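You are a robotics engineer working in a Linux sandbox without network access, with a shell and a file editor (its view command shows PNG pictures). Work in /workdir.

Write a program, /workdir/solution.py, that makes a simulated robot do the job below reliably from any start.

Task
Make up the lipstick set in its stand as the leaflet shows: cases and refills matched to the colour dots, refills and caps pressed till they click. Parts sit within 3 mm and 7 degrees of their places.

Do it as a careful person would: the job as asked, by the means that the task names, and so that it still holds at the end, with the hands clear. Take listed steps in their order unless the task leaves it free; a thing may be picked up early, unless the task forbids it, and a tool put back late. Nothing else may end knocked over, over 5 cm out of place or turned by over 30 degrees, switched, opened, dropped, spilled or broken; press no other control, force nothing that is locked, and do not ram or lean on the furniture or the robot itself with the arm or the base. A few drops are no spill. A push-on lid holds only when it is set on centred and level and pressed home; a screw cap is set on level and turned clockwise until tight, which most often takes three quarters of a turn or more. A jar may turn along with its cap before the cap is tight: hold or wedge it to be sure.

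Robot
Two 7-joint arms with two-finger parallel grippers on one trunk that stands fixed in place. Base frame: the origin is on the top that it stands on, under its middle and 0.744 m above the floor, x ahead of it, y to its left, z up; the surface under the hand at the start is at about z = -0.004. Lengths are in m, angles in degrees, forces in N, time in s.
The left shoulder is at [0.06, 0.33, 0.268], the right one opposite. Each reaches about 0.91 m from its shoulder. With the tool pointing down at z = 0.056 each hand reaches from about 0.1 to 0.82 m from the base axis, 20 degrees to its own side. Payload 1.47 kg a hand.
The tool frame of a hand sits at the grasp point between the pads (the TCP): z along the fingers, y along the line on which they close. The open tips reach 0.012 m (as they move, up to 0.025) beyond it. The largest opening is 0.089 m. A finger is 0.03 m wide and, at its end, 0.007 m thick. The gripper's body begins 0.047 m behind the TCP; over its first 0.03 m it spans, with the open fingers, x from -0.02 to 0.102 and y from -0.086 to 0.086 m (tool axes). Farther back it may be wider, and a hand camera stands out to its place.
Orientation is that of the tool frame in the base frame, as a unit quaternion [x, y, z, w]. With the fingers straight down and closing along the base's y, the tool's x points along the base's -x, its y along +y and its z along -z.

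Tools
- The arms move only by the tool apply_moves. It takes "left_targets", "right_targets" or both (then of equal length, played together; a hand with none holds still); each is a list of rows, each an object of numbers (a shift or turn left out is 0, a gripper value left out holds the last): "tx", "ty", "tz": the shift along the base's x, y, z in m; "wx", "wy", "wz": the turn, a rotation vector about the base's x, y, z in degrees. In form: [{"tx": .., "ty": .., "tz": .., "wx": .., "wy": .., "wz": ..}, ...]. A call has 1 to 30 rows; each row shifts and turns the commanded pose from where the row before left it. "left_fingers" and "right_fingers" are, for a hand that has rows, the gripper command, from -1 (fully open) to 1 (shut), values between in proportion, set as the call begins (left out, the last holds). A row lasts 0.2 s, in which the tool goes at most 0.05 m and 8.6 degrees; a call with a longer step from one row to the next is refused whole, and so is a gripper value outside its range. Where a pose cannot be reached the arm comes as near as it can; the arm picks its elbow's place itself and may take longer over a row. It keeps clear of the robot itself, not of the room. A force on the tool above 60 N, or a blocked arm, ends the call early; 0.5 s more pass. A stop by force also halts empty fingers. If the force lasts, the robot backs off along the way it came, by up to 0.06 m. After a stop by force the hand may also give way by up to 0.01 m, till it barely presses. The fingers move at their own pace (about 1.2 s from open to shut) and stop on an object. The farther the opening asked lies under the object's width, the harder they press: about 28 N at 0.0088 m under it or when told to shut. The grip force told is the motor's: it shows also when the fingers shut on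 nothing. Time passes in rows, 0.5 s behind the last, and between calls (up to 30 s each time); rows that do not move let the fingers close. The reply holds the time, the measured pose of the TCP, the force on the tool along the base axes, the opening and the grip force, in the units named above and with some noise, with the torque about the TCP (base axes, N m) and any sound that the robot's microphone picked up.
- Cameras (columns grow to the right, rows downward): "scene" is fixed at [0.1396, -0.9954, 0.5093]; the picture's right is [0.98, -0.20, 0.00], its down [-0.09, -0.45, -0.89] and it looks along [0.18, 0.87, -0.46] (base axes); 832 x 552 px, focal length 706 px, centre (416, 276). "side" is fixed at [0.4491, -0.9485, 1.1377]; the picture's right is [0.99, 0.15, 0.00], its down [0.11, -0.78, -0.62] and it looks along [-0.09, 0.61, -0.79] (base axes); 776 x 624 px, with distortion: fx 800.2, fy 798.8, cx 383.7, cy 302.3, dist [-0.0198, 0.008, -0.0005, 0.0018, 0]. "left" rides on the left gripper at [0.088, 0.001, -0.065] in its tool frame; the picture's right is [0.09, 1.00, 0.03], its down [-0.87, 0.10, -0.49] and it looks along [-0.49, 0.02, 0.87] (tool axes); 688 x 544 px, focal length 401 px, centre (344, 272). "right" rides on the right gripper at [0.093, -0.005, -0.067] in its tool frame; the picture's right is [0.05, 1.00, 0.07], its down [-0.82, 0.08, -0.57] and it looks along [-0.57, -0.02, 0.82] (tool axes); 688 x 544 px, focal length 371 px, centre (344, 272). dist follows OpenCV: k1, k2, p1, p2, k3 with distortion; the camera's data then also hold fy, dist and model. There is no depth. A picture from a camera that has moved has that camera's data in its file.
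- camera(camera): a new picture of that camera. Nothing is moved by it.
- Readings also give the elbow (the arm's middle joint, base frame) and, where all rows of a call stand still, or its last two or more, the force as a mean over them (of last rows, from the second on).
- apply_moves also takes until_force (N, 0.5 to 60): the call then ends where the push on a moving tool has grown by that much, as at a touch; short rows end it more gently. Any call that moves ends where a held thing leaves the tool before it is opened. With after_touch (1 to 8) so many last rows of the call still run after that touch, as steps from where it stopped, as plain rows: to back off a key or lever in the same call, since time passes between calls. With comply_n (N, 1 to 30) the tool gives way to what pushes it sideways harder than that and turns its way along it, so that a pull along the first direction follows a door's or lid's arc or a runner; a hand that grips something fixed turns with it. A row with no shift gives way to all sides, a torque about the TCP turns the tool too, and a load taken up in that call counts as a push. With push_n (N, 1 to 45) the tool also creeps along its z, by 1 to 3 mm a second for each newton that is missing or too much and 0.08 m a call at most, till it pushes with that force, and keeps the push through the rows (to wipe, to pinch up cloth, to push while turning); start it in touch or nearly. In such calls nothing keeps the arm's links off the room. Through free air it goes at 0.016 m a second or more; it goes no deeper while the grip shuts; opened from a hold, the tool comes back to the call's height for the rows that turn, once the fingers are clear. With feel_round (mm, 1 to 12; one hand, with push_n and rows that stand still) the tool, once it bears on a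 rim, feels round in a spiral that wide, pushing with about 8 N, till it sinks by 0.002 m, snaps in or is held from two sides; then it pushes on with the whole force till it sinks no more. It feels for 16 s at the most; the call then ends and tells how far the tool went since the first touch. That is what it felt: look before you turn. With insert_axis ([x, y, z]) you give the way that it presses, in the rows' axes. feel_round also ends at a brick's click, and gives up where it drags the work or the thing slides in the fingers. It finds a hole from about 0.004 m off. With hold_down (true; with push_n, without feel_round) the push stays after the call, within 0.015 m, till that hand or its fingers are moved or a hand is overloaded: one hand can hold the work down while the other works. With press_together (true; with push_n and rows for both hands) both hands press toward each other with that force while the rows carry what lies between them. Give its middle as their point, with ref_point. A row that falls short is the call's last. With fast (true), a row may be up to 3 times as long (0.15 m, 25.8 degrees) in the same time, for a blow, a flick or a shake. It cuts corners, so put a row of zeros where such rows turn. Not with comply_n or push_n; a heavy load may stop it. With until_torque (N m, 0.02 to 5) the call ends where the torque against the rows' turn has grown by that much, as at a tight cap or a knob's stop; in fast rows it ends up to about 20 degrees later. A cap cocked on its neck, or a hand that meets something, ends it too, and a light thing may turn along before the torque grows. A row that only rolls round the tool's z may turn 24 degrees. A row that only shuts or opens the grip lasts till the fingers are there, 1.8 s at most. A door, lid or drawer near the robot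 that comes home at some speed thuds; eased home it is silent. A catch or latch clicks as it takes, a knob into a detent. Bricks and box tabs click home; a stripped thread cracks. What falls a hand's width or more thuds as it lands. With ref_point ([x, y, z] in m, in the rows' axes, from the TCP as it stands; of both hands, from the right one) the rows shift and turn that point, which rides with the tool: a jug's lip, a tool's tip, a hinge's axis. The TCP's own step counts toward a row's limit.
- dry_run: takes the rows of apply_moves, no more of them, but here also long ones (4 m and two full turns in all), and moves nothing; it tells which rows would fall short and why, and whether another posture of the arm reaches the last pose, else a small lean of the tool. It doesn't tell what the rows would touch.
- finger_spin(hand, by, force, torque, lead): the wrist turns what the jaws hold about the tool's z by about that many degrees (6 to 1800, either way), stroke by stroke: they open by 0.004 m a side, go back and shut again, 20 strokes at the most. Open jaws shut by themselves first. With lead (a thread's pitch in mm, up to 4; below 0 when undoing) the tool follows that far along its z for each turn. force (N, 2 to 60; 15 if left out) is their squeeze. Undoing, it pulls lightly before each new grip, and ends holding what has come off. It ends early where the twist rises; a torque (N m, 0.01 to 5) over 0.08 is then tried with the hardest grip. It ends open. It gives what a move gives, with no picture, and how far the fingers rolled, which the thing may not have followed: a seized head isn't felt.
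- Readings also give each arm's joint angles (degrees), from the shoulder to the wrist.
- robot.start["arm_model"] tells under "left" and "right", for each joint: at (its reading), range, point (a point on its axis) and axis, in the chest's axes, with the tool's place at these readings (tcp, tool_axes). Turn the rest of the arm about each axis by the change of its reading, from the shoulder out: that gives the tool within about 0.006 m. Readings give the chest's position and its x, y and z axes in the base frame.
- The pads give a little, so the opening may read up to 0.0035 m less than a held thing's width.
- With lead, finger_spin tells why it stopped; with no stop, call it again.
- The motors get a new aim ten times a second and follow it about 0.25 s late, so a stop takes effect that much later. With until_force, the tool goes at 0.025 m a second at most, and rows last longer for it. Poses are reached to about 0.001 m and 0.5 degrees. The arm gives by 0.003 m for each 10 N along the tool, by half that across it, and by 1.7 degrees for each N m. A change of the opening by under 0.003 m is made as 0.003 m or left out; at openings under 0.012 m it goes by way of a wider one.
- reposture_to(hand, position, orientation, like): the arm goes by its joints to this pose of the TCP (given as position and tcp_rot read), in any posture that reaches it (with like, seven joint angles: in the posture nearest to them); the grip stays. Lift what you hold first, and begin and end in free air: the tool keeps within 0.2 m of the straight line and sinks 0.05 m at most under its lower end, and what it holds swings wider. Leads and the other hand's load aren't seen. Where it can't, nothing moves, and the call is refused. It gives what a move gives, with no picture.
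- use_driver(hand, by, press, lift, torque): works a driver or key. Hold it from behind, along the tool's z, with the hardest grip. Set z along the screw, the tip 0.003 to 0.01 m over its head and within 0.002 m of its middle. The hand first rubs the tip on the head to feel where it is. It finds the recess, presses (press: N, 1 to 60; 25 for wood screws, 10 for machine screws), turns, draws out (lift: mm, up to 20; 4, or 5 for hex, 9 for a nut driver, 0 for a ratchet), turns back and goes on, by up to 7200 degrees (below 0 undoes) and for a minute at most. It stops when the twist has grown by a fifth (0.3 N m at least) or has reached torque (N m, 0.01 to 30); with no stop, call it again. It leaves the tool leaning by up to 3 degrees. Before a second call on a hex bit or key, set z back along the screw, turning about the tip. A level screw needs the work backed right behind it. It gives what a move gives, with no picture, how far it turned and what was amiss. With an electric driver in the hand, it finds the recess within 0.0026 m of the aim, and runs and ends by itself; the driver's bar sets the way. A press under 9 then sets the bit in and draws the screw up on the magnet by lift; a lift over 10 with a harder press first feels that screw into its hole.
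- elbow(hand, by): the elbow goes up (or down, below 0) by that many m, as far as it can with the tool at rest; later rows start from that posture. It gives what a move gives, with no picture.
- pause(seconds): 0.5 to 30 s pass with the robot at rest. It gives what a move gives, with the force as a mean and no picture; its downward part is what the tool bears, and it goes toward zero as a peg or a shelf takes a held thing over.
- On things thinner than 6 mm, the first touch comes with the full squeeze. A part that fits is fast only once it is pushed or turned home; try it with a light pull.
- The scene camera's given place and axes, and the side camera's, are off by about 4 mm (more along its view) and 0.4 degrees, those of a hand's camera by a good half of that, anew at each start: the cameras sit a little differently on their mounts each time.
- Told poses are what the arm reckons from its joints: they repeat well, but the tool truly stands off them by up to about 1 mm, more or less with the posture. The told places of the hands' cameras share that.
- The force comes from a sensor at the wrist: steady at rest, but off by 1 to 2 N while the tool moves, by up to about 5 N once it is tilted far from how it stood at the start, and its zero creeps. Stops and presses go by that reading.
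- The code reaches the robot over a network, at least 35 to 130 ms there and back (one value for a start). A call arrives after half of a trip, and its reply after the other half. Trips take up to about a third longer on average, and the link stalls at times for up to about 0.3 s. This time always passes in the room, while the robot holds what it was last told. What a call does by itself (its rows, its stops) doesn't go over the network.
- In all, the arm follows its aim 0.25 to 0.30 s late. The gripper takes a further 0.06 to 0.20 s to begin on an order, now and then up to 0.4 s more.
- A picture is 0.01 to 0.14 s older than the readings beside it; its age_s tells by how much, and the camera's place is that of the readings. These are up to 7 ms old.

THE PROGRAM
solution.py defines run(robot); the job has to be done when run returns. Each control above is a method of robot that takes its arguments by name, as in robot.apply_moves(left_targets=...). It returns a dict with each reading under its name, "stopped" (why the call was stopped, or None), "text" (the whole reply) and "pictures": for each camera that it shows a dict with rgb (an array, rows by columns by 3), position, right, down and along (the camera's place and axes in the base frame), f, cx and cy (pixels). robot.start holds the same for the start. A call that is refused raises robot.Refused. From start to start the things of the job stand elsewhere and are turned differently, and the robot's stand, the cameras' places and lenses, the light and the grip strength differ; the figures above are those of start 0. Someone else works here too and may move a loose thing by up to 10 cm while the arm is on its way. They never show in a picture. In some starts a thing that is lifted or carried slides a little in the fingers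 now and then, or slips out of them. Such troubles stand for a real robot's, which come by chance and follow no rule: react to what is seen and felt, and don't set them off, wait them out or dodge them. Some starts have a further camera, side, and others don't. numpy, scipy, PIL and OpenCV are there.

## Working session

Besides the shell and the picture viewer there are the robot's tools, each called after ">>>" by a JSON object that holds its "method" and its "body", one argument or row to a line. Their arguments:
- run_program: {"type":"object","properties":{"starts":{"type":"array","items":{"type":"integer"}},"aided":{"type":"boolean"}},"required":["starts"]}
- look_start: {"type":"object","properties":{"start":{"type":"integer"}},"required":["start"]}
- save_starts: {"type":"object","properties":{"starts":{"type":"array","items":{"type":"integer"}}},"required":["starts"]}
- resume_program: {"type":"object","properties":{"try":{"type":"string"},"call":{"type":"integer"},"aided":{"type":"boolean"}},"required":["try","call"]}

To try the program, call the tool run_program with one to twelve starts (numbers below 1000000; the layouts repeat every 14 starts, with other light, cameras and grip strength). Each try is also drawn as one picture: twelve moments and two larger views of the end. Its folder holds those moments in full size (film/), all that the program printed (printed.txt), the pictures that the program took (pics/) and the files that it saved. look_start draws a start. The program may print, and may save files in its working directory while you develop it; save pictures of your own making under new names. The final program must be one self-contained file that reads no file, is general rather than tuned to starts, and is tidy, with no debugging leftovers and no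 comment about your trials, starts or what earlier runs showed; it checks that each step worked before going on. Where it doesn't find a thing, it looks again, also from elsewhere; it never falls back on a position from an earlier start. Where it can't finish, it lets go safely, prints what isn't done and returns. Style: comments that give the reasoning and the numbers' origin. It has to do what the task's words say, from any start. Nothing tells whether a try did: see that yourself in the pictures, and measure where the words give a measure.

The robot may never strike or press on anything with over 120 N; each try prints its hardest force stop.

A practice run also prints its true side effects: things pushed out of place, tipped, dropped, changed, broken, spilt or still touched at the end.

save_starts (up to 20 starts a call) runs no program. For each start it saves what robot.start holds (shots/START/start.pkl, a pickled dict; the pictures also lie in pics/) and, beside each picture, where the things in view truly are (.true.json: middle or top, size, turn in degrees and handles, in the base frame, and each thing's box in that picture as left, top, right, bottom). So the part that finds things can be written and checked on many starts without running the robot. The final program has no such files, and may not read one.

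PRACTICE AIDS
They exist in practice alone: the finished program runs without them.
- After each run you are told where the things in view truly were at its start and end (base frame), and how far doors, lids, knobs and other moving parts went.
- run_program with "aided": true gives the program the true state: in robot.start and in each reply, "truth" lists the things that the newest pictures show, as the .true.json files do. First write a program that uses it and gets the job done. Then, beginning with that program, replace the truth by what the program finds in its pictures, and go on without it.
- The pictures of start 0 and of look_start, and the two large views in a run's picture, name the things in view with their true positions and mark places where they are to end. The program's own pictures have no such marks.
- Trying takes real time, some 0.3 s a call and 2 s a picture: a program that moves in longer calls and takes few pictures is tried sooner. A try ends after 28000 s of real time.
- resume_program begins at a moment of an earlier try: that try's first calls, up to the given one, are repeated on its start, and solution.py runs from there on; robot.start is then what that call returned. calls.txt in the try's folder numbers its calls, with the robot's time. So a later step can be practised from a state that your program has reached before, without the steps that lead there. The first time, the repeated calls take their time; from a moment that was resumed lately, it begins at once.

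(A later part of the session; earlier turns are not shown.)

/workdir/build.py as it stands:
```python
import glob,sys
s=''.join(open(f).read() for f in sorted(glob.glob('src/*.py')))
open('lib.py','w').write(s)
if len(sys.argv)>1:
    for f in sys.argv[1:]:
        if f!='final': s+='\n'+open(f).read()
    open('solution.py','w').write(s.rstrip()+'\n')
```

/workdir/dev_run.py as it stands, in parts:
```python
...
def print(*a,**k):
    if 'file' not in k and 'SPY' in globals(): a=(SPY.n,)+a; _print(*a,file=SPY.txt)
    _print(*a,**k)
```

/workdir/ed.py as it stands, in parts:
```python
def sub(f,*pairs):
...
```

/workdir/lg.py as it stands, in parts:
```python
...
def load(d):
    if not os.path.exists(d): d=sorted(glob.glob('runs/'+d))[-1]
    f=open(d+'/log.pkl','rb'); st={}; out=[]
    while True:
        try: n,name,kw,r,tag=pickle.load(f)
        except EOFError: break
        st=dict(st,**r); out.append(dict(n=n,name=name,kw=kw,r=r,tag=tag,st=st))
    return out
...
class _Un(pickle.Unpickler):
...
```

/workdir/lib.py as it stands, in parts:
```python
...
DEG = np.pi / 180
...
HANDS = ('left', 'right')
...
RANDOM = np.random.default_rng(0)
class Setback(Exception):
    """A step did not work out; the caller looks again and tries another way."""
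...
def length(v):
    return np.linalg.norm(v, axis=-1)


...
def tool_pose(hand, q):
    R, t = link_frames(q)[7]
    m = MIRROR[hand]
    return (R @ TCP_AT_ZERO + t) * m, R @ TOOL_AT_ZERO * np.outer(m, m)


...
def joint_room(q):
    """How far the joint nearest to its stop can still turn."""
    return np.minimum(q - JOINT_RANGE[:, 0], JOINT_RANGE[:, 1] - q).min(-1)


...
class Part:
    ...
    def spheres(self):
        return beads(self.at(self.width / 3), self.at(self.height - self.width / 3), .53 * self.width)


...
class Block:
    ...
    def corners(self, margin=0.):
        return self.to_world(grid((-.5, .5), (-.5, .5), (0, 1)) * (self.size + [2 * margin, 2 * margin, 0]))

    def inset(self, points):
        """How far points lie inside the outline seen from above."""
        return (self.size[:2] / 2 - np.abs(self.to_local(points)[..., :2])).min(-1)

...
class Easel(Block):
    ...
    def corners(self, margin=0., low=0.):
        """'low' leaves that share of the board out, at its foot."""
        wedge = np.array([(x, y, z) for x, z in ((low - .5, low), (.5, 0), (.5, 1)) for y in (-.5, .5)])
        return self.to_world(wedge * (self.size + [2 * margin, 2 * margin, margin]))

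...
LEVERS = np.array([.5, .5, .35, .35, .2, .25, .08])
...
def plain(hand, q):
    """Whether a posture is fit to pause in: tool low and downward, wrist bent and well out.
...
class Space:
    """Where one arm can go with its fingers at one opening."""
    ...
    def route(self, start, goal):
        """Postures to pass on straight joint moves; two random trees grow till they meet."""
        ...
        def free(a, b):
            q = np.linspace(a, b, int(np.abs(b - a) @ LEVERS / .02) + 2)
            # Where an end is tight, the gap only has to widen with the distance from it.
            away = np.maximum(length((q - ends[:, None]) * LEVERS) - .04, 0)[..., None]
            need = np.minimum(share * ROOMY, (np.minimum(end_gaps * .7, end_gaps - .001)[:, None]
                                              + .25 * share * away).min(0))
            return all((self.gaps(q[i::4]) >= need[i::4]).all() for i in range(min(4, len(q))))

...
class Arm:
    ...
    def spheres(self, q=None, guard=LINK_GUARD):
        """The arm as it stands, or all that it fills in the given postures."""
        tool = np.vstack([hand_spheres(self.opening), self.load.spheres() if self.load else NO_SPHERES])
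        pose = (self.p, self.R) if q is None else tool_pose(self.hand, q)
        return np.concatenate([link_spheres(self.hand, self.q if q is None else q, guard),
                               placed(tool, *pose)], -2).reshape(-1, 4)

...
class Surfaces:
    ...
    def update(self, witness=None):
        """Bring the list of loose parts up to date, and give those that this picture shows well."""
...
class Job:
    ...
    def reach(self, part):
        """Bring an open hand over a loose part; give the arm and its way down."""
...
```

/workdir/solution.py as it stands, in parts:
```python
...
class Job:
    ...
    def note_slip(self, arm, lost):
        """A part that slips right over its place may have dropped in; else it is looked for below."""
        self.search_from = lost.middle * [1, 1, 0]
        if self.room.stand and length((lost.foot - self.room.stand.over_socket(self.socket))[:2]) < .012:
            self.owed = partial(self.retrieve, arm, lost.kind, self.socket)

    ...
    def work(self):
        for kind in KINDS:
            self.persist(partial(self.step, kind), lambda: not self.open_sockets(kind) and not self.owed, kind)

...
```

```bash
cd /workdir && cat lg.py dev_run.py res.py && cat dev_log.py | head -120
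```

```text
from ut import *
import lib as L, sys, os
np.set_printoptions(precision=4,suppress=True,linewidth=200)
def load(d):
    if not os.path.exists(d): d=sorted(glob.glob('runs/'+d))[-1]
    f=open(d+'/log.pkl','rb'); st={}; out=[]
    while True:
        try: n,name,kw,r,tag=pickle.load(f)
        except EOFError: break
        st=dict(st,**r); out.append(dict(n=n,name=name,kw=kw,r=r,tag=tag,st=st))
    return out
def shot(e,h=None):
    p=e['r']['pictures']; p=p[h] if h else list(p.values())[0]
    return dict(p,rgb=cv2.imdecode(p['rgb'],1))
def arms_of(log,e,room=None):
    if 'arms' not in log[0]:
        rd=dict(log[0]['st'],pictures={h:shot(log[0],h) for h in L.HANDS}); log[0]['arms']=[L.Arm(None,h,rd,room) for h in L.HANDS]
    A=[L.copy.copy(a) for a in log[0]['arms']]; A[0].other,A[1].other=A[1],A[0]
    for a in A: a.readings=e['st']; a.room=room
    return A
def alltruth(log):
    T=[]
    for e in log:
        for t in e['r'].get('truth') or []:
            if all(t['name']!=o['name'] or np.linalg.norm(np.subtract(t['centre'],o['centre']))>.005 for o in T): T.append(t)
    return T
import io
class _Un(pickle.Unpickler):
    def persistent_load(s,n): return getattr(L,n,None)
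def job_at(log,e):
    """the job as it was at the last STATE before this entry, with this entry's readings"""
    s=[x for x in log if x['name']=='state' and x['n']<e['n']][-1]
    job=_Un(io.BytesIO(s['kw']['job'])).load(); job.arms[0].readings.update(e['st']); return job
def pic_at(job,e):
    a=job.arms[L.HANDS.index(e['kw']['camera'])]
    return job.eyes.masked(L.Picture(shot(e),a.R@a.camera_error,a.camera_white)),a
def _trace(cls,name,fmt):
    f=getattr(cls,name)
    def g(self,*a,**k):
        old=SPY.tag; SPY.tag=name; n0=SPY.n; t=_time.process_time(); r='EXC'
        try:
            r=f(self,*a,**k); return r
        finally:
            SPY.tag=old
            try: m=fmt(self,r,*a)
            except Exception as e: m='?'
            if m is not None and SPY.n>n0: print(f'[{n0+1}-{SPY.n}] {name} {m} {_time.process_time()-t:.0f}s',file=SPY.txt)
    g.__name__=name; setattr(cls,name,g)
def _truth_err(P):
    T=[t for t in SPY.last_truth if P.kind.name in t['name'] and 'holder' not in t['name']]
    if T:
        t=min(T,key=lambda t:length(P.middle-t['centre'])); return P.middle-t['centre'],t['tilt']-np.degrees(np.arccos(abs(P.axis[2])))
    return np.full(3,np.nan),np.nan
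_fit_held=fit_held
def fit_held(pictures,load,p,R):
    out=_fit_held(pictures,load,p,R); e,t=_truth_err(out.moved(p,R))
    print('  held',load.kind.name,len(pictures),'change',((out.foot-load.foot)*1000).round(1),np.degrees(np.cross(load.axis,out.axis)[1]).round(1),'err(tool)',(e@R*1000).round(1),round(t,1),file=SPY.txt)
    SPY.note('origins',[q.origin for q in pictures]); SPY.note('held',(load.kind.name,load.scale,load.foot,load.axis,out.foot,out.axis,p,R,len(pictures))); return out
RESUME=None
_run=run
PATIENCE=6
def run(robot):
    global SPY
    SPY=robot=Spy(robot); t0=_time.process_time()
    if not hasattr(Job,'_t'):
        Job._t=1
        _trace(Job,'take',lambda s,r,P:f'{P.kind.name} {P.middle} {getattr(r,"hand",r)}')
        _trace(Job,'sink',lambda s,r,a,p,R:f'{r} dz {(a.p[2]-p[2])*1000:.1f} aside {((a.p-p)@R*1000)[:2].round(1)}')
        for n in('hand_over','put_down','insert','press_home','draw_off','retrieve','roll_free'):
            if hasattr(Job,n): _trace(Job,n,lambda s,r,a,*x:f'{getattr(a,"hand","")} {r}')
        _trace(Eyes,'gather',lambda s,r,k,*x:f'{k.name} {[p.middle[:2].round(3).tolist()+p.tint.round(2).tolist() for p in r]}')
        _trace(Eyes,'find_blocks',lambda s,r,*x:f'{s.room.stand.foot} {s.room.stand.yaw/DEG:.1f} {s.room.scale:.3f} {s.room.colours.round(2).tolist()}')
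        def loud(f):
            def g(*a):
                try: return f(*a)
                except Setback: raise
                except Exception: print(''.join(l for l in traceback.format_exc().splitlines(True) if '^^' not in l)[-500:]); raise
            return g
        Job.persist=loud(Job.persist); Eyes.find_room=loud(Eyes.find_room)
        for n in('step',):
            def wrap(f,n=n):
                def g(self,*a):
                    SPY.note('state',dump_state(self)); print('STATE',SPY.n,n,file=SPY.txt); return f(self,*a)
                return g
            setattr(Job,n,wrap(getattr(Job,n)))
    try:
        if RESUME:
            SPY.n=RESUME[0]; job=_Un(io.BytesIO(RESUME[1])).load(); job.arms[0].readings.update(robot.start)
            globals().get('resumed',Job.work)(job)
            job.leave(); job.report()
        else: _run(robot)
    except Exception: traceback.print_exc(file=__import__('sys').stdout)
    print('end','cpu',round(_time.process_time()-t0),'calls',robot.n)
import io
class _Pk(pickle.Pickler):
    def persistent_id(s,o):
        if o is SPY: return 'SPY'
        if isinstance(o,Kind): return o.name.upper()
        if isinstance(o,type) and o.__module__==Job.__module__ and globals().get(o.__name__) is o: return o.__name__
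class _Un(pickle.Unpickler):
    def persistent_load(s,n): return globals().get(n)
def dump_state(job):
    r=job.room; B=lambda b:b and (b.foot,b.yaw,b.size)
    job.arms[0].readings.pop('pictures',None); job.arms[0].readings.pop('truth',None); f=io.BytesIO(); _Pk(f).dump(job)
    return dict(job=f.getvalue(),blocks=[B(b) for b in(r.table,r.easel,r.stand,r.holder)],scale=r.scale,colours=r.colours,loose=[(p.kind.name,p.foot,p.axis,p.tints) for p in r.loose],
                seated=[(k.name,i) for k,i in r.seated],cams=[(a.camera_place,a.camera_axes,a.camera_error,a.camera_white) for a in job.arms])

_print=print
def print(*a,**k):
    if 'file' not in k and 'SPY' in globals(): a=(SPY.n,)+a; _print(*a,file=SPY.txt)
    _print(*a,**k)
import sys,os
from lg import *
log=load(sys.argv[1]); n=int(sys.argv[2])
e=[e for e in log if e['name']=='state' and e['n']==n][0]
open('dev_res.py','w').write('RESUME=%r\n'%((n,e['kw']['job']),))
os.system('python build.py dev_log.py dev_run.py dev_res.py '+' '.join(sys.argv[3:]))
import pickle,time as _time,traceback
np.set_printoptions(precision=4,suppress=True,linewidth=200)
class Spy:
    """Records every call; pictures are stored as PNG."""
    def __init__(s,robot):
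        s.r=robot; s.start=robot.start; s.Refused=robot.Refused; s.f=open('log.pkl','wb'); s.tag=''; s.truth={}; s.n=0; s.txt=open('log.txt','w')
        s.keep('start',{},robot.start)
    last_truth=[]
    def note(s,name,data): pickle.dump((s.n,name,data,{},s.tag),s.f); s.f.flush()
    def keep(s,name,kw,r):
        d=dict(r)
        d['pictures']={k:dict(v,rgb=cv2.imencode('.png',np.asarray(v['rgb']))[1]) for k,v in (r.get('pictures') or {}).items()}
        pickle.dump((s.n,name,kw,d,s.tag),s.f); s.f.flush()
        if r.get('pictures'):
            s.last_truth=r.get('truth') or []
            for t in r.get('truth') or []: s.truth[(t['name'],tuple(t['centre']))]=t
    def __getattr__(s,name):
        def f(**kw):
            s.n+=1
            try: r=getattr(s.r,name)(**kw)
            except s.Refused as e:
                print(s.n,'REFUSED',name,kw.get('hand'),np.round(kw.get('like',[])),str(e)[:200],file=s.txt); s.n-=1; raise
            s.keep(name,kw,r)
            extra=[('stop' if 'as much as was asked' in l else l[:260]) for l in r['text'].split('\n') if not l.startswith(('left_','right_','chest','clock','left joints','right joints','stops so','hardest','truth','head pan'))]
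            if name=='reposture_to':
                e=np.array(r[kw['hand']+'_joint angles'])-kw['like']
                if abs(e).max()>20 or r['stopped']: print(s.n,'rp',kw['hand'],np.round(kw['like']),e.round(),r['stopped'],file=s.txt)
            if name=='dry_run' and 'fall short' in r['text']: print(s.n,'dry',list(kw),r['text'][:250],file=s.txt)
            if 'clock' in r:
                h=kw.get('hand') or ('left' if 'left_targets' in kw else 'right')
                rows=kw.get(h+'_targets',[]); d=np.array([sum(x.get(k,0) for x in rows) for k in('tx','ty','tz')])*1000
                print(s.n,name[:5],h[0],round(r['clock'],1),d.round(1),' '.join(f'{k.split(chr(95))[-1][:3]}={v:.2g}' for k,v in kw.items() if k not in('hand','position','like','orientation','insert_axis') and 'targets' not in k),'->',(np.array(r[h+'_position'])*1000).round(1),'F',r[h+'_contact_force'],'w',r[h+'_grip_width'],extra or '',file=s.txt)
            else: print(s.n,name,kw.get('camera',''),s.tag,file=s.txt)
            s.txt.flush()
            return r
        return f
```

```bash
cd /workdir && cat src/b_things.py
```

```text
# --------------------------------------------------------------------------- the things

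# Sizes were measured in the hand cameras' pictures and hold for a stand 0.22 m long.
# All things of the set scale with the stand, whose length is measured at every start.

@dataclass(frozen=True)
class Kind:
    name: str
    zones: tuple    # (upper end, radius, surface) of each cylinder, from the foot up
    stands: bool    # whether it is laid out on its foot
    gold: float     # height of the middle of its largest gold band
    seat: float     # height of the foot over the stand's top when the part is home
    mouth: float    # height there of the rim that it has to pass
    hold: float     # height over the foot at which the fingertips end when it is put in


CASE = Kind('case', ((.026, .0100, 'colour'), (.0283, .0100, 'gold'), (.0402, .0082, 'gold')),
            stands=True, gold=.033, seat=-.0154, mouth=0, hold=.021)
REFILL = Kind('refill', ((.0214, .0064, 'gold'), (.0296, .0064, 'colour'), (.0337, .0064, 'gold'),
                         (.046, .0054, 'colour')),
              stands=False, gold=.011, seat=.0060, mouth=.0246, hold=.025)
CAP = Kind('cap', ((.0043, .0108, 'gold'), (.0455, .0107, 'clear')),
           stands=False, gold=.003, seat=.0130, mouth=.0246, hold=.024)
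BRUSH = Kind('brush', ((.057, .0056, 'black'), (.068, .0053, 'gold'), (.079, .0038, 'gold'),
                       (.0905, .002, 'any')),
             stands=True, gold=.067, seat=-.0154, mouth=0, hold=.040)
KINDS = (CASE, REFILL, CAP, BRUSH)      # in the leaflet's order

STAND_SIZE = np.array([.220, .067, .0249])
SOCKETS = np.array([(x, .008, STAND_SIZE[2]) for x in (-.084, -.041, .002, .045, .088)])
DOTS = SOCKETS[:4] - .028 * Y
HOLDER_SIZE = np.array([.210, .043, .0154])
HOLES = np.array([(x, 0, .005) for x in (-.084, -.042, 0, .042, .084)])     # their floors
EASEL_SIZE = np.array([.185, .403, .255])
# The table stands in a corner, with a wall just behind its far and its left edge.
TABLE_SIZE = np.array([.825, 1.255, 0])
WALL_GAP = .01
# The flange at the foot of each arm.
FLANGES = np.vstack([np.c_[(SHOULDER * [1, 1, 0] + .053 * heading(np.arange(24) * 15 * DEG)) * m,
                           np.full(24, .010)] for m in MIRROR.values()])


@dataclass(eq=False)
class Part:
    """A case, refill, cap or brush; the axis points from the foot to the head."""
    kind: Kind
    foot: np.ndarray
    axis: np.ndarray
    scale: float
    tints: list = field(default_factory=list)       # (slant, tint) of each look at its colour
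    sure: bool = True                               # whether the way it rests is beyond doubt

    @property
    def height(self):
        return self.kind.zones[-1][0] * self.scale

    @property
    def width(self):
        return 2 * self.kind.zones[0][1] * self.scale

    @property
    def firm(self):
        """The length from the foot up to the lipstick or the bristles."""
        return self.kind.zones[-2 if self.kind in (REFILL, BRUSH) else -1][0] * self.scale

    @property
    def middle(self):
        return self.at(self.height / 2)

    @property
    def odd(self):
        """Whether it rests otherwise than its kind is laid out."""
        return abs(self.axis[2] - self.kind.stands) > .01

    @property
    def tint(self):
        """A glossy side seen at a glance mirrors the table, so the squarest looks count most."""
        slants, tints = zip(*self.tints or [(1, (0, 0))])
        return np.average(tints, 0, np.sin(slants) ** 12)

    def at(self, height):
        return self.foot + height * self.axis

    def moved(self, p, R):
        return replace(self, foot=R @ self.foot + p, axis=R @ self.axis)

    def seen_from(self, p, R):
        return self.moved(-R.T @ p, R.T)

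    def is_near(self, other):
        """Whether a grasp planned for the one will do, with a small correction, for the other."""
        return length(self.middle - other.middle) < .008 and self.axis @ other.axis > np.cos(8 * DEG)

    def spheres(self):
        return beads(self.at(self.width / 3), self.at(self.height - self.width / 3), .53 * self.width)


@dataclass
class Block:
    """A box that stands level: the middle of its underside, its turn and its size."""
    foot: np.ndarray
    yaw: float
    size: np.ndarray

    def to_world(self, local):
        return self.foot + np.asarray(local) @ turn(2, self.yaw).T

    def to_local(self, points):
        return (points - self.foot) @ turn(2, self.yaw)

    def corners(self, margin=0.):
        return self.to_world(grid((-.5, .5), (-.5, .5), (0, 1)) * (self.size + [2 * margin, 2 * margin, 0]))

    def inset(self, points):
        """How far points lie inside the outline seen from above."""
        return (self.size[:2] / 2 - np.abs(self.to_local(points)[..., :2])).min(-1)

    def distance(self, points):
        over = np.abs(self.to_local(points) - Z * self.size[2] / 2) - self.size / 2
        return length(np.maximum(over, 0)) + np.minimum(over.max(-1), 0)


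# The dark mat under each arm; parts may lie across its edge.
FOOT_PLATES = [Block(np.array([.053, y, -.012]), 0, np.array([.170, .128, .012])) for y in (.33, -.33)]


class Stand(Block):
    @property
    def scale(self):
        return self.size[0] / STAND_SIZE[0]

    def over_socket(self, socket, height=0.):
        return self.to_world((SOCKETS[socket] + height * Z) * self.scale)

    @property
    def cap_to_top(self):
        """From a cap's seat to the bare top between two dots, where the fingers clear the lipsticks."""
        return turn(2, self.yaw) @ [.0215, -.034, -CAP.seat] * self.scale

    def home(self, kind, socket):
        return Part(kind, self.over_socket(socket, kind.seat), Z, self.scale)


class Easel(Block):
    """The leaflet: a board that leans from the near lower edge to the far upper one."""

    def corners(self, margin=0., low=0.):
        """'low' leaves that share of the board out, at its foot."""
        wedge = np.array([(x, y, z) for x, z in ((low - .5, low), (.5, 0), (.5, 1)) for y in (-.5, .5)])
        return self.to_world(wedge * (self.size + [2 * margin, 2 * margin, margin]))

    def distance(self, points):
        board = unit(np.array([-self.size[2], 0, self.size[0]]))
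        return np.maximum(super().distance(points), (self.to_local(points) - Z * self.size[2] / 2) @ board)


@dataclass
class Room:
    """All that is known of the surroundings."""
    table: Block = None
    easel: Easel = None
    stand: Stand = None
    holder: Block = None
    scale: float = 1.
    colours: np.ndarray = None                      # the tints of the four dots
    loose: list = field(default_factory=list)
    seated: list = field(default_factory=list)      # (kind, socket)
    caution: float = 0.                             # extra gap to walls and leaflet, after a bump
    sought: Kind = None                             # a kind that is missing or has given trouble

    @property
    def level(self):
        return self.table.foot[2]

    def blocks(self):
        return [block for block in (self.stand, self.holder) if block]

    def floor_at(self, point):
        """The height of what a part would rest on there."""
        return self.level + max([block.size[2] for block in self.blocks() if block.inset(point) > 0], default=0)

    def openness(self, points, but=None):
        """How far points on the table are from the nearest thing or edge."""
        things = np.vstack([MAST_SPHERES, FOOT_GUARDS] + [part.spheres() for part in self.parts() if part is not but])
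        return np.min([block.distance(points) for block in self.blocks()] + [
            -self.easel.inset(points), self.table.inset(points), gaps_to(with_radii(points, np.zeros(1)), things)], 0)

    def parts(self):
        return self.loose + [self.stand.home(*place) for place in self.seated]
```

```bash
cd /workdir && cat > t_carry.py <<'EOF'
# heights of loaded repostures
import re,sys,glob,numpy as np
allz=[]
for d in sorted(glob.glob('runs/'+sys.argv[1])):
    held={'l':False,'r':False}; zs=[]; hi=[]
    for line in open(d+'/log.txt'):
        m=re.match(r'(\d+) (apply|repos) ([lr]) ([\d.]+) \[.*?\] ?(.*?) ?-> \[(.*?)\] F .* w ([\d.]+)',line)
        if not m: continue
        n,name,h,t,opt,p,w=m.groups(); p=np.array(p.split(),float); w=float(w)
        if 'fin=1' in opt: held[h]=w>.008
        elif 'fin=' in opt or w<.004: held[h]=False
        if name=='repos' and held[h]:
            zs.append(p[2])
            if p[2]>260: hi.append((n,h,p.round().astype(int).tolist()))
    allz+=zs; print(d[5:],len(zs),'median',round(np.median(zs)),hi[:6],len(hi))
print(np.percentile(allz,[10,25,50,75,90,97]))
EOF
python t_carry.py '04[456]*'
```

```text
044_start10 54 median 147 [('222', 'l', [536, 19, 352]), ('691', 'r', [292, 74, 285])] 2
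044_start23 64 median 175 [('47', 'r', [518, 118, 334]), ('145', 'l', [415, 479, 263]), ('146', 'l', [457, 368, 326]), ('147', 'l', [449, 219, 308]), ('184', 'l', [467, 595, 356]), ('185', 'l', [546, 534, 459])] 20
044_start3 71 median 144 [('573', 'l', [729, 424, 474]), ('574', 'l', [617, 372, 462]), ('590', 'r', [516, -74, 344]), ('591', 'r', [588, 10, 366]), ('592', 'r', [594, 85, 331]), ('644', 'l', [553, 557, 276])] 9
044_start5 48 median 146 [('223', 'r', [636, -274, 455]), ('273', 'l', [402, -45, 277]), ('274', 'l', [424, 37, 358]), ('312', 'r', [269, 117, 298]), ('373', 'r', [553, 156, 387]), ('374', 'r', [624, 58, 315])] 8
045_start100 54 median 146 [('324', 'l', [414, -279, 433]), ('339', 'r', [492, 0, 332]), ('484', 'r', [373, 62, 324])] 3
045_start101 47 median 141 [('131', 'r', [439, 105, 270]), ('132', 'r', [357, 126, 311]), ('133', 'r', [252, 120, 333]), ('185', 'l', [293, -140, 298]), ('508', 'l', [407, 157, 269])] 5
045_start102 67 median 146 [('387', 'r', [348, 32, 318]), ('531', 'r', [532, -7, 404]), ('782', 'r', [513, -298, 274])] 3
045_start103 48 median 152 [('275', 'r', [242, 175, 262]), ('448', 'r', [293, 206, 322])] 2
045_start104 67 median 153 [('173', 'r', [441, -48, 315]), ('212', 'r', [445, -568, 303]), ('213', 'r', [452, -519, 360]), ('279', 'r', [508, 0, 286]), ('592', 'r', [316, 92, 297])] 5
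045_start105 61 median 148 [('210', 'r', [41, -134, 299]), ('285', 'r', [545, -434, 306]), ('286', 'r', [454, -291, 373]), ('396', 'l', [373, -200, 430]), ('557', 'l', [504, -101, 296]), ('558', 'l', [511, -142, 353])] 8
045_start106 59 median 151 [('59', 'r', [351, 74, 295]), ('60', 'r', [373, 7, 284]), ('297', 'r', [546, -212, 410]), ('298', 'r', [474, 8, 271]), ('312', 'l', [378, -116, 313]), ('364', 'l', [277, -141, 280])] 11
046_start105 51 median 146 [('207', 'r', [251, 158, 280]), ('327', 'r', [594, -339, 491])] 2
046_start107 13 median 182 [('116', 'l', [410, 563, 322]), ('117', 'l', [470, 460, 328]), ('118', 'l', [484, 339, 317]), ('201', 'l', [503, 576, 395]), ('202', 'l', [541, 522, 413])] 5
046_start108 59 median 141 [] 0
046_start109 58 median 149 [('321', 'l', [449, -15, 296]), ('322', 'l', [353, 7, 311])] 2
046_start110 53 median 144 [('408', 'l', [487, 70, 262]), ('517', 'l', [533, 18, 426]), ('588', 'l', [334, -209, 300]), ('609', 'l', [402, 74, 267]), ('696', 'l', [563, 109, 339])] 5
046_start111 63 median 147 [('81', 'l', [99, -64, 295]), ('173', 'l', [344, -140, 385]), ('174', 'l', [404, -163, 342]), ('175', 'l', [425, -170, 272]), ('299', 'l', [370, -5, 276]), ('432', 'r', [454, -594, 297])] 11
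046_start112 48 median 146 [('75', 'l', [99, -98, 299]), ('294', 'l', [357, -166, 371]), ('459', 'r', [312, 141, 313]), ('534', 'l', [405, -149, 301]), ('633', 'r', [394, -576, 291]), ('634', 'r', [481, -409, 372])] 7
046_start113 49 median 139 [('137', 'r', [383, 14, 268]), ('233', 'l', [271, -339, 271]), ('354', 'r', [344, 177, 278])] 3
[115.23  121.    147.5   190.7   267.69  354.906]
```

```bash
cd /workdir && sed -i 's/^PATIENCE=6$/PATIENCE=10/' dev_run.py && grep -n STATE runs/046_start107/log.txt | tail -3 && cat ed.py && cat > x_slip.py <<'EOF'
def resumed(job):
    arm=job.arms[0]; lost=arm.carried; arm.load=None; job.note_slip(arm,lost); job.work()
EOF
python res.py 046_start107 199 x_slip.py && sed -i 's/^RESUME=(199,/RESUME=(203,/' solution.py && sed -n 198,208p runs/046_start107/calls.txt | cut -c1-150
```

```text
209:STATE 168 step
226:STATE 181 step
247:STATE 199 step
def sub(f,*pairs):
    import glob
    f=(glob.glob('src/'+f+'*') or [f])[0]; s=open(f).read()
    for a,b in zip(pairs[::2],pairs[1::2]):
        if isinstance(a,tuple):
            assert s.count(a[0])==1,(f,a[0],s.count(a[0]))
            i=s.index(a[0]); j=s.index(a[1],i+1) if a[1] else len(s); s=s[:i]+b+s[j:]
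        else:
            assert s.count(a)==1,(f,a,s.count(a)); s=s.replace(a,b)
    open(f,'w').write(s)
198 488.1 s apply_moves
199 490.0 s apply_moves
200 491.7 s reposture_to
201 495.4 s reposture_to
202 497.2 s reposture_to
203 498.8 s reposture_to
```

>>> {"method": "resume_program", "body": {
  "try": "046_start107",
  "call": 203,
  "aided": true
}}

```text
start 107: the program ran to its end; ended at 2046 s after 467 calls; force stops 0; side effects: none; picture: runs/047_start107/film.png
truly, at the start (base frame, m): lipstick case middle [0.017, 0.516, 0.021], turned 158.0 degrees; lipstick case middle [0.122, 0.611, 0.021], turned -30.0 degrees; lipstick case middle [0.056, 0.254, 0.021], turned 55.0 degrees; lipstick case middle [0.142, 0.485, 0.021], turned -140.0 degrees; lip brush middle [0.132, -0.225, 0.052], turned -130.0 degrees; lipstick refill middle [0.35, 0.012, 0.006], turned 121.0 degrees; clear lipstick cap middle [0.267, -0.026, 0.011], turned 117.0 degrees; lipstick refill middle [0.372, -0.099, 0.006], turned -90.0 degrees; clear lipstick cap middle [0.07, 0.535, 0.011], turned 145.0 degrees; lipstick refill middle [0.307, -0.092, 0.006], turned 57.0 degrees; clear lipstick cap middle [0.23, 0.427, 0.011], turned -109.0 degrees; lipstick refill middle [0.183, -0.02, 0.006], turned 96.0 degrees; clear lipstick cap middle [0.182, 0.435, 0.011], turned 49.0 degrees
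truly, at the end (base frame, m): lipstick case middle [0.094, 0.184, 0.03], turned -32.0 degrees; lipstick case middle [0.451, 0.342, 0.013], turned -69.0 degrees; lipstick case middle [0.163, 0.127, 0.03], turned -149.0 degrees; lipstick case middle [0.197, 0.098, 0.03], turned -1.0 degrees; lip brush middle [0.132, -0.225, 0.052], turned -130.0 degrees; lipstick refill middle [0.35, 0.012, 0.006], turned 121.0 degrees; clear lipstick cap middle [0.267, -0.026, 0.011], turned 117.0 degrees; lipstick refill middle [0.372, -0.099, 0.006], turned -90.0 degrees; clear lipstick cap middle [0.07, 0.535, 0.011], turned 145.0 degrees; lipstick refill middle [0.307, -0.092, 0.006], turned 57.0 degrees; clear lipstick cap middle [0.23, 0.427, 0.011], turned -109.0 degrees; lipstick refill middle [0.183, -0.02, 0.006], turned 96.0 degrees; clear lipstick cap middle [0.182, 0.435, 0.011], turned 49.0 degrees; lipstick stand middle [0.156, 0.122, 0.013], turned -40.0 degrees; lipstick leaflet middle [0.47, 0.273, 0.127], turned -79.0 degrees; refill holder middle [0.109, -0.141, 0.008], turned -75.0 degrees
252 Setback: no case is to be seen.
293 Setback: no case is to be seen.
333 Setback: no case is to be seen.
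376 Setback: no case is to be seen.
423 Setback: no case is to be seen.
462 Setback: no case is to be seen.
503 Setback: no case is to be seen.
543 Setback: no case is to be seen.
587 Setback: no case is to be seen.
630 Setback: no case is to be seen.
670 Setback: no case is to be seen.
Traceback (most recent call last):
  File "solution.py", line 2337, in run
    globals().get('resumed',Job.work)(job)
    ~~~~~~~~~~~~~~~~~~~~~~~~~~~~~~~~~^^^^^
  File "solution.py", line 2364, in resumed
    arm=job.arms[0]; lost=arm.carried; arm.load=None; job.note_slip(arm,lost); job.work()
                                                                               ~~~~~~~~^^
  File "solution.py", line 2217, in work
    self.persist(partial(self.step, kind), lambda: not self.open_sockets(kind) and not self.owed, kind)
    ~~~~~~~~~~~~^^^^^^^^^^^^^^^^^^^^^^^^^^^^^^^^^^^^^^^^^^^^^^^^^^^^^^^^^^^^^^^^^^^^^^^^^^^^^^^^^^^^^^^
  File "solution.py", line 2323, in g
    try: return f(*a)
                ~^^^^
  File "solution.py", line 2191, in persist
    step()
    ~~~~^^
  File "solution.py", line 2331, in g
    SPY.note('state',dump_state(self)); print('STATE',SPY.n,n,file=SPY.txt); return f(self,*a)
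                                                                                    ~^^^^^^^^^
  File "solution.py", line 2169, in step
    self.part, self.socket = self.choose(kind)
                             ~~~~~~~~~~~^^^^^^
  File "solution.py", line 1869, in choose
    raise Setback(f'no {kind.name} is to be seen')
<run_path>.Setback: no case is to be seen
670 end cpu 806 calls 670
```

View /workdir/runs/047_start107/film.png

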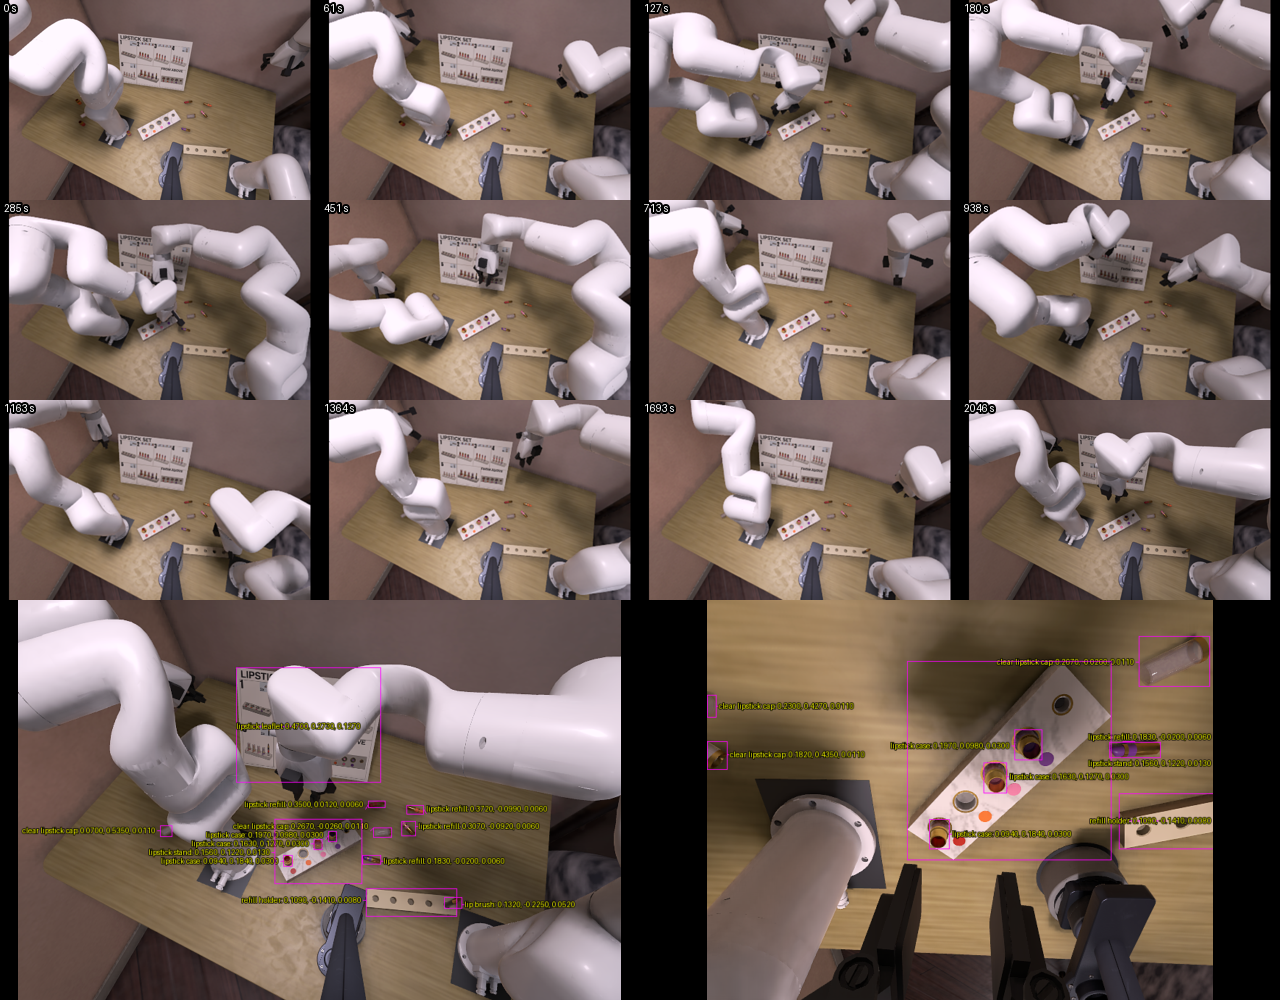

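```bash
cd /workdir && cp -r src src_bak3 && cat > mk_routes.py <<'EOF'
from lg import *
from lg import _Un
import io
out=[]
for d in sorted(glob.glob('runs/04[456]*')):
    log=load(d)
    for i,e in enumerate(log):
        if e['name']!='state': continue
        job=_Un(io.BytesIO(e['kw']['job'])).load()
        A=[a for a in job.arms if a.load]
        if not A: continue
        h=A[0].hand; seq=[]; before=None; last=e
        for x in log[i+1:]:
            if x['name']=='state': break
            if x['name']=='reposture_to' and x['kw']['hand']==h:
                before=before or last; seq.append(np.radians(x['kw']['like']))
            elif seq: break
            last=x
        if seq:
            st={k:v for k,v in before['st'].items() if k not in('pictures','truth')}
            out.append((d[5:],e['n'],e['kw']['job'],st,h,seq))
pickle.dump(out,open('routes.pkl','wb')); print(len(out))
EOF
python mk_routes.py; grep -n "def tool_pose" -A14 src/a_geometry.py; grep -n "def joint_room" -A4 src/a_geometry.py; grep -n "def postures" -A12 src/a_geometry.py; grep -n "JOINT_RANGE =" -A3 src/a_geometry.py; grep -h -B1 "left the tool" runs/04[0-6]*/log.txt | grep -E "^[0-9]+ (apply|repos).*left the tool" | cut -c1-110
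```

```text
465
176:def tool_pose(hand, q):
177-    R, t = link_frames(q)[7]
178-    m = MIRROR[hand]
179-    return (R @ TCP_AT_ZERO + t) * m, R @ TOOL_AT_ZERO * np.outer(m, m)
180-
181-
182-def jacobian(hand, q):
183-    """Shift (rows 0-2) and turn (rows 3-5) of the tool for each joint's turn."""
184-    frames = link_frames(q)
185-    tcp = frames[7][0] @ TCP_AT_ZERO + frames[7][1]
186-    axes = np.array([R[:, 2 - i % 2] for i, (R, _) in enumerate(frames[:7])])
187-    points = np.array([R @ p + t for p, (R, t) in zip(JOINT_POINTS, frames)])
188-    m = MIRROR[hand]
189-    return np.c_[np.cross(axes, tcp - points) * m, axes * m * m[1]].T
190-
202:def joint_room(q):
203-    """How far the joint nearest to its stop can still turn."""
204-    return np.minimum(q - JOINT_RANGE[:, 0], JOINT_RANGE[:, 1] - q).min(-1)
205-
206-
207:def postures(hand, p, R):
208-    """All postures that put the tool at p, R, with the last joint taken in 5 degree steps.
209-
210-    That joint fixes the wrist's centre, whose distance from the shoulder fixes the
211-    elbow's bend; the other angles follow in two times two ways.
212-    """
213-    m = MIRROR[hand]
214-    q7 = np.arange(-165, 166, 5) * DEG
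215-    R6 = (R * np.outer(m, m)) @ TOOL_AT_ZERO @ turn(2, -q7)
216-    wrist = p * m - SHOULDER + R6 @ (JOINT_POINTS[5] - TCP_AT_ZERO)
217-    upper, fore = JOINT_POINTS[3], JOINT_POINTS[4] - JOINT_POINTS[3]
218-    a, b = length(upper), length(fore)
219-    found = []
124:JOINT_RANGE = DEG * np.array([[-175, 175], [-116, 118], [-175, 175], [-3, 181],
125-                              [-175, 175], [-95, 178], [-175, 175]])
126-MIRROR = {'right': np.array([1., 1., 1.]), 'left': np.array([1., -1., 1.])}
127-FULL_OPENING = 0.089
764 repos r 1258.0 [0 0 0]  -> [  39.9 -108.1  299.8] F [-0.8, 1.3, 0.0] w 0.0 ['stopped (left hand): the held
287 apply r 469.3 [ 0.  0. 65.]  -> [ 398.4 -290.8   89.5] F [0.2, -0.4, -0.5] w 0.0 ['stopped in row 6 (right
713 repos l 1152.4 [0 0 0]  -> [ 178.  -124.   162.5] F [3.3, 1.0, 0.3] w 0.0 ['stopped (left hand): the held 
546 repos r 876.7 [0 0 0]  -> [298.6 223.5 195.9] F [0.3, -0.2, 0.5] w 0.0 ['heard: thud', 'stopped (right han
578 apply l 936.4 [10.2 28.  29.6]  -> [272.4 109.2 172.6] F [0.0, -0.4, 0.2] w 0.0 ['heard: thud', 'stopped i
644 repos l 1029.1 [0 0 0]  -> [319.3  48.3 145.4] F [-0.8, -1.1, -1.0] w 0.0 ['heard: thud', 'stopped (left h
181 apply l 451.0 [ 0.   0.  64.8]  -> [122.6 612.  108.1] F [-0.3, 0.5, 0.0] w 0.0 ['stopped in row 6 (left h
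203 repos l 498.8 [0 0 0]  -> [560.  442.4 400.2] F [-0.3, 0.3, -0.6] w 0.0 ['heard: thud', 'stopped (left han
56 repos r 119.4 [0 0 0]  -> [419.6 121.5 122.7] F [1.9, -1.4, 1.4] w 0.0 ['stopped (right hand): the held thi
104 repos r 164.4 [0 0 0]  -> [141.2 106.2 317.6] F [-0.3, -0.5, -0.5] w 0.0 ['heard: thud', 'stopped (right h
199 repos l 367.3 [0 0 0]  -> [529.6 250.5 204.5] F [0.4, 2.8, 0.1] w 0.0 ['heard: thud', 'stopped (left hand)
233 repos r 431.8 [0 0 0]  -> [328.   75.  143.9] F [0.3, 0.3, 0.0] w 0.0 ['heard: thud', 'stopped (right hand
234 repos r 432.8 [0 0 0]  -> [328.   74.9 143.9] F [0.1, 0.3, -0.1] w 0.0 ['stopped (right hand): the held th
```

```bash
cd /workdir && python - <<'EOF'
import ed
ed.sub('c_',
"        self.room, self.hand = room, hand\n","        self.room, self.hand, self.load = room, hand, load\n",
"""                    short.append(path[i])
                return short
        raise Setback(f'no free route for the {self.hand} arm')
""","""                    short.append(path[i])
                return self.lowered([start] + short, free)[1:] if self.load else short
        raise Setback(f'no free route for the {self.hand} arm')

    def lowered(self, path, free):
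        \"\"\"Shift or add corners of a route at random, so that a part is carried low and over the open table.\"\"\"
        def peril(corners):
            q = np.vstack([np.linspace(a, b, 8) for a, b in zip(corners, corners[1:])])
            p = tool_pose(self.hand, q[1:])[0]
            # What falls within 0.1 m of the table's edge or the leaflet may roll out of reach.
            inside = np.minimum(self.room.table.inset(p), -self.room.easel.inset(p))
            fall = p[:, 2] + 2 * np.maximum(.1 - inside, 0)
            return length(np.diff(q, axis=0) * LEVERS) @ fall ** 2 + .006 * len(corners)

        least = peril(path)
        for _ in range(400):
            i = RANDOM.integers(1, len(path))
            j = min(i + RANDOM.integers(2), len(path) - 1)
            q = (path[i - 1] + path[j]) / 2
            q += (j - i) * RANDOM.uniform(.6, 1) * (path[i] - q) + RANDOM.normal(size=7) * RANDOM.uniform(.04, .3)
            trial = path[:i] + [q] + path[j:]
            if (joint_room(q) > 5 * DEG and plain(self.hand, q) and (risk := peril(trial)) < .98 * least
                    and free(path[i - 1], q) and free(q, path[j])):
                path, least = trial, risk
        return path
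""")
EOF
python build.py; cat > t_routes.py <<'EOF'
from lg import *
from lg import _Un
import io,time
R=pickle.load(open('routes.pkl','rb')); res=[]
low=L.Space.lowered
def stats(room,h,path):
    q=np.vstack([np.linspace(a,b,20) for a,b in zip(path,path[1:])]); p=L.tool_pose(h,q[1:])[0]; ds=L.length(np.diff(q,axis=0)*L.LEVERS)
    ins=np.minimum(room.table.inset(p),-room.easel.inset(p))
    return [ds.sum(),ds@(p[:,2]>.25),ds@(p[:,2]>.33),ds@(ins<.05),ds@(ins<0),len(path)-1,p[:,2].max()]
for run,n,jb,st,h,seq in R[::int(sys.argv[1])]:
    job=_Un(io.BytesIO(jb)).load(); job.arms[0].readings.update(st); a=job.arms[L.HANDS.index(h)]
    sp=L.Space(job.room,h,a.opening,a.other.spheres(),a.load); t=time.process_time()
    try: path=sp.route(a.q,seq[-1])
    except L.Setback as e: continue
    o=stats(job.room,h,[a.q]+seq); nw=stats(job.room,h,[a.q]+path); res.append((o+[0],nw+[time.process_time()-t]))
    if nw[-1]>.36 or nw[4]>.05: print(run,n,np.round(o,2),np.round(nw,2))
res=np.array(res); print(len(res),'len >.25 >.33 ins<.05 ins<0 n maxz cpu'); print(res.mean(0))
EOF
python t_routes.py 2
```

```text
044_start23 650 [0.93 0.52 0.37 0.42 0.33 5.   0.49] [1.   0.   0.   0.2  0.11 3.   0.21]
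046_start105 324 [1.73 0.46 0.29 0.83 0.6  5.   0.49] [0.95 0.34 0.18 0.26 0.14 4.   0.42]
046_start107 114 [0.93 0.43 0.   0.38 0.29 5.   0.33] [0.89 0.29 0.   0.34 0.24 3.   0.29]
046_start107 199 [1.08 0.78 0.59 0.31 0.   3.   0.41] [1.13 0.44 0.24 0.27 0.   2.   0.4 ]
046_start111 198 [0.25 0.12 0.05 0.   0.   1.   0.38] [0.25 0.12 0.05 0.   0.   1.   0.38]
046_start111 429 [0.97 0.46 0.17 0.41 0.28 3.   0.35] [1.05 0.   0.   0.46 0.12 3.   0.22]
233 len >.25 >.33 ins<.05 ins<0 n maxz cpu
[[0.5937 0.0582 0.0229 0.0796 0.026  2.1931 0.1983 0.    ]
 [0.5568 0.0055 0.002  0.0117 0.0026 1.7854 0.1531 0.216 ]]
```

```bash
cd /workdir && ./sl 046_start111 170 201 150; sed -i 's/for _ in range(400):/for _ in range(1500):/; s/RANDOM.uniform(.04, .3)$/RANDOM.uniform(.2, .8) ** 2/; s/< .98 \* least/< .99 * least/' src/c_plan.py && python build.py && python t_routes.py 2
```

```text
170 repos r -> [306.6 53.6 191.7] F [0.3, 0.3, -0.3] w 0.0401 
171 repos r -> [ 666.8 -128.8 385.5] F [0.3, 0.1, -0.8] w 0.0401 
172 REFUSED reposture_to left [ 42. -11. 0. 132. -73. -21. 62.] it found no way there; nothing moved
172 repos l -> [389.3 26.4 244.7] F [1.2, 1.5, 0.5] w 0.0199 
173 repos l -> [ 344.1 -139.7 384.7] F [0.9, 1.8, 1.1] w 0.0199 
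174 REFUSED reposture_to left [ 46. 6. 7. 120. -40. 15. -25.] it found no way there; nothing moved
174 repos l -> [ 403.9 -163.4 342.4] F [0.9, 2.3, -0.3] w 0.0199 
175 repos l -> [ 425.3 -170.4 271.8] F [0.9, 1.7, 0.2] w 0.0199 
176 repos l -> [ 315.1 -157.9 115.9] F [0.3, 1.0, -0.5] w 0.0199 
178 repos r -> [ 627.6 -472.3 437.3] F [0.4, 0.9, -0.4] w 0.0401 
179 repos r -> [ 580.3 -474.7 274.1] F [0.2, -0.1, -0.3] w 0.0401 
180 repos r -> [ 363.7 -261.9 155.3] F [-0.1, 0.2, 0.0] w 0.0401 
181 camera right insert
182 camera left insert
 held case 2 change [-0.1 0. 1.1] -0.2 err(tool) [ 0. -0.2 0.7] -0.3
183 l [ 0.2 -0.3 -0.2] -> [ 314.9 -158.2 115.8] F [0.2, 1.1, -0.8] w 0.0199 
184 l [ 0.1 -0.2 -23.1] for=5 -> [ 315.7 -158.5 93. ] F [0.0, 1.0, -0.2] w 0.0199 
185 l [ -0.6 -0. -20.3] for=4 -> [ 314.7 -158.6 72.3] F [0.0, 0.9, -0.8] w 0.0199 
186 l [ 0. 0. -29.4] for=4 -> [ 314.9 -158.6 52.7] F [0.1, 1.0, -0.2] w 0.0199 ['stop']
[184-186] sink True dz 0.8 aside [ 0.2 -0.1] 0s
187 l fin=0.32 -> [ 314.9 -158.6 52.6] F [0.4, 1.0, -0.4] w 0.03 
188 l [ 0. 0. 63.2] -> [ 315.2 -158.3 115.3] F [0.3, 0.5, -1.0] w 0.03 
[170-188] insert left None 2s
189 l fin=0.18 -> [ 315. -158.5 115.1] F [0.4, 1.2, -0.6] w 0.0359 
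190 repos l -> [388.5 177.4 110.5] F [0.7, 0.7, 0.1] w 0.0359 
191 repos l -> [472.1 218. 106. ] F [-0.1, 0.8, -0.6] w 0.0359 
193 camera left take
194 l [-0.4 -1.1 0.4] -> [471.3 217.1 107.6] F [0.3, 0.9, -0.8] w 0.0359 
195 l [ 0.3 -0.1 -46.2] for=5 -> [471.7 217. 61.4] F [0.3, 1.0, -0.5] w 0.0359 
196 l [ 0. -0.1 -20. ] for=4 -> [471.5 217.4 40.7] F [-0.1, 0.9, -0.4] w 0.0359 
197 l fin=1 -> [471.7 216.3 40.8] F [0.1, 0.6, -0.3] w 0.0203 
198 l [ 0. 0. 66.8] -> [472. 216.8 107.5] F [0.4, 1.0, -0.6] w 0.0203 
[189-198] take case [0.4717 0.2169 0.0155] left 2s
199 rp left [ 22. -19. -21. 122. -8. 45. 50.] [ 9. 16. 3. 5. -3. 4. 51.] stopped (left hand): the held thing left the tool; the commanded pose is now 
199 repos l -> [529.6 250.5 204.5] F [0.4, 2.8, 0.1] w 0.0 ['heard: thud', 'stopped (left hand): the held thing left the tool; the commanded pose is n
[199-199] insert left EXC 0s
199 Setback: the case slipped out of the left hand.
200 repos l -> [510.9 271.6 245. ] F [-0.5, 0.6, -0.3] w 0.0 
201 camera left gather
044_start23 182 [1.86 1.32 0.91 1.03 0.51 5.   0.48] [2.12 0.74 0.42 0.47 0.37 6.   0.44]
046_start105 324 [1.73 0.46 0.29 0.83 0.6  5.   0.49] [1.16 0.59 0.28 0.28 0.17 3.   0.38]
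046_start107 114 [0.93 0.43 0.   0.38 0.29 5.   0.33] [0.93 0.   0.   0.41 0.28 4.   0.23]
046_start107 199 [1.08 0.78 0.59 0.31 0.   3.   0.41] [1.34 0.2  0.08 0.08 0.   4.   0.4 ]
046_start111 198 [0.25 0.12 0.05 0.   0.   1.   0.38] [0.25 0.12 0.05 0.   0.   1.   0.38]
046_start111 429 [0.97 0.46 0.17 0.41 0.28 3.   0.35] [1.17 0.   0.   0.17 0.06 5.   0.23]
233 len >.25 >.33 ins<.05 ins<0 n maxz cpu
[[0.5937 0.0582 0.0229 0.0796 0.026  2.1931 0.1983 0.    ]
 [0.5571 0.0075 0.0035 0.0084 0.0038 1.867  0.1496 0.5735]]
```

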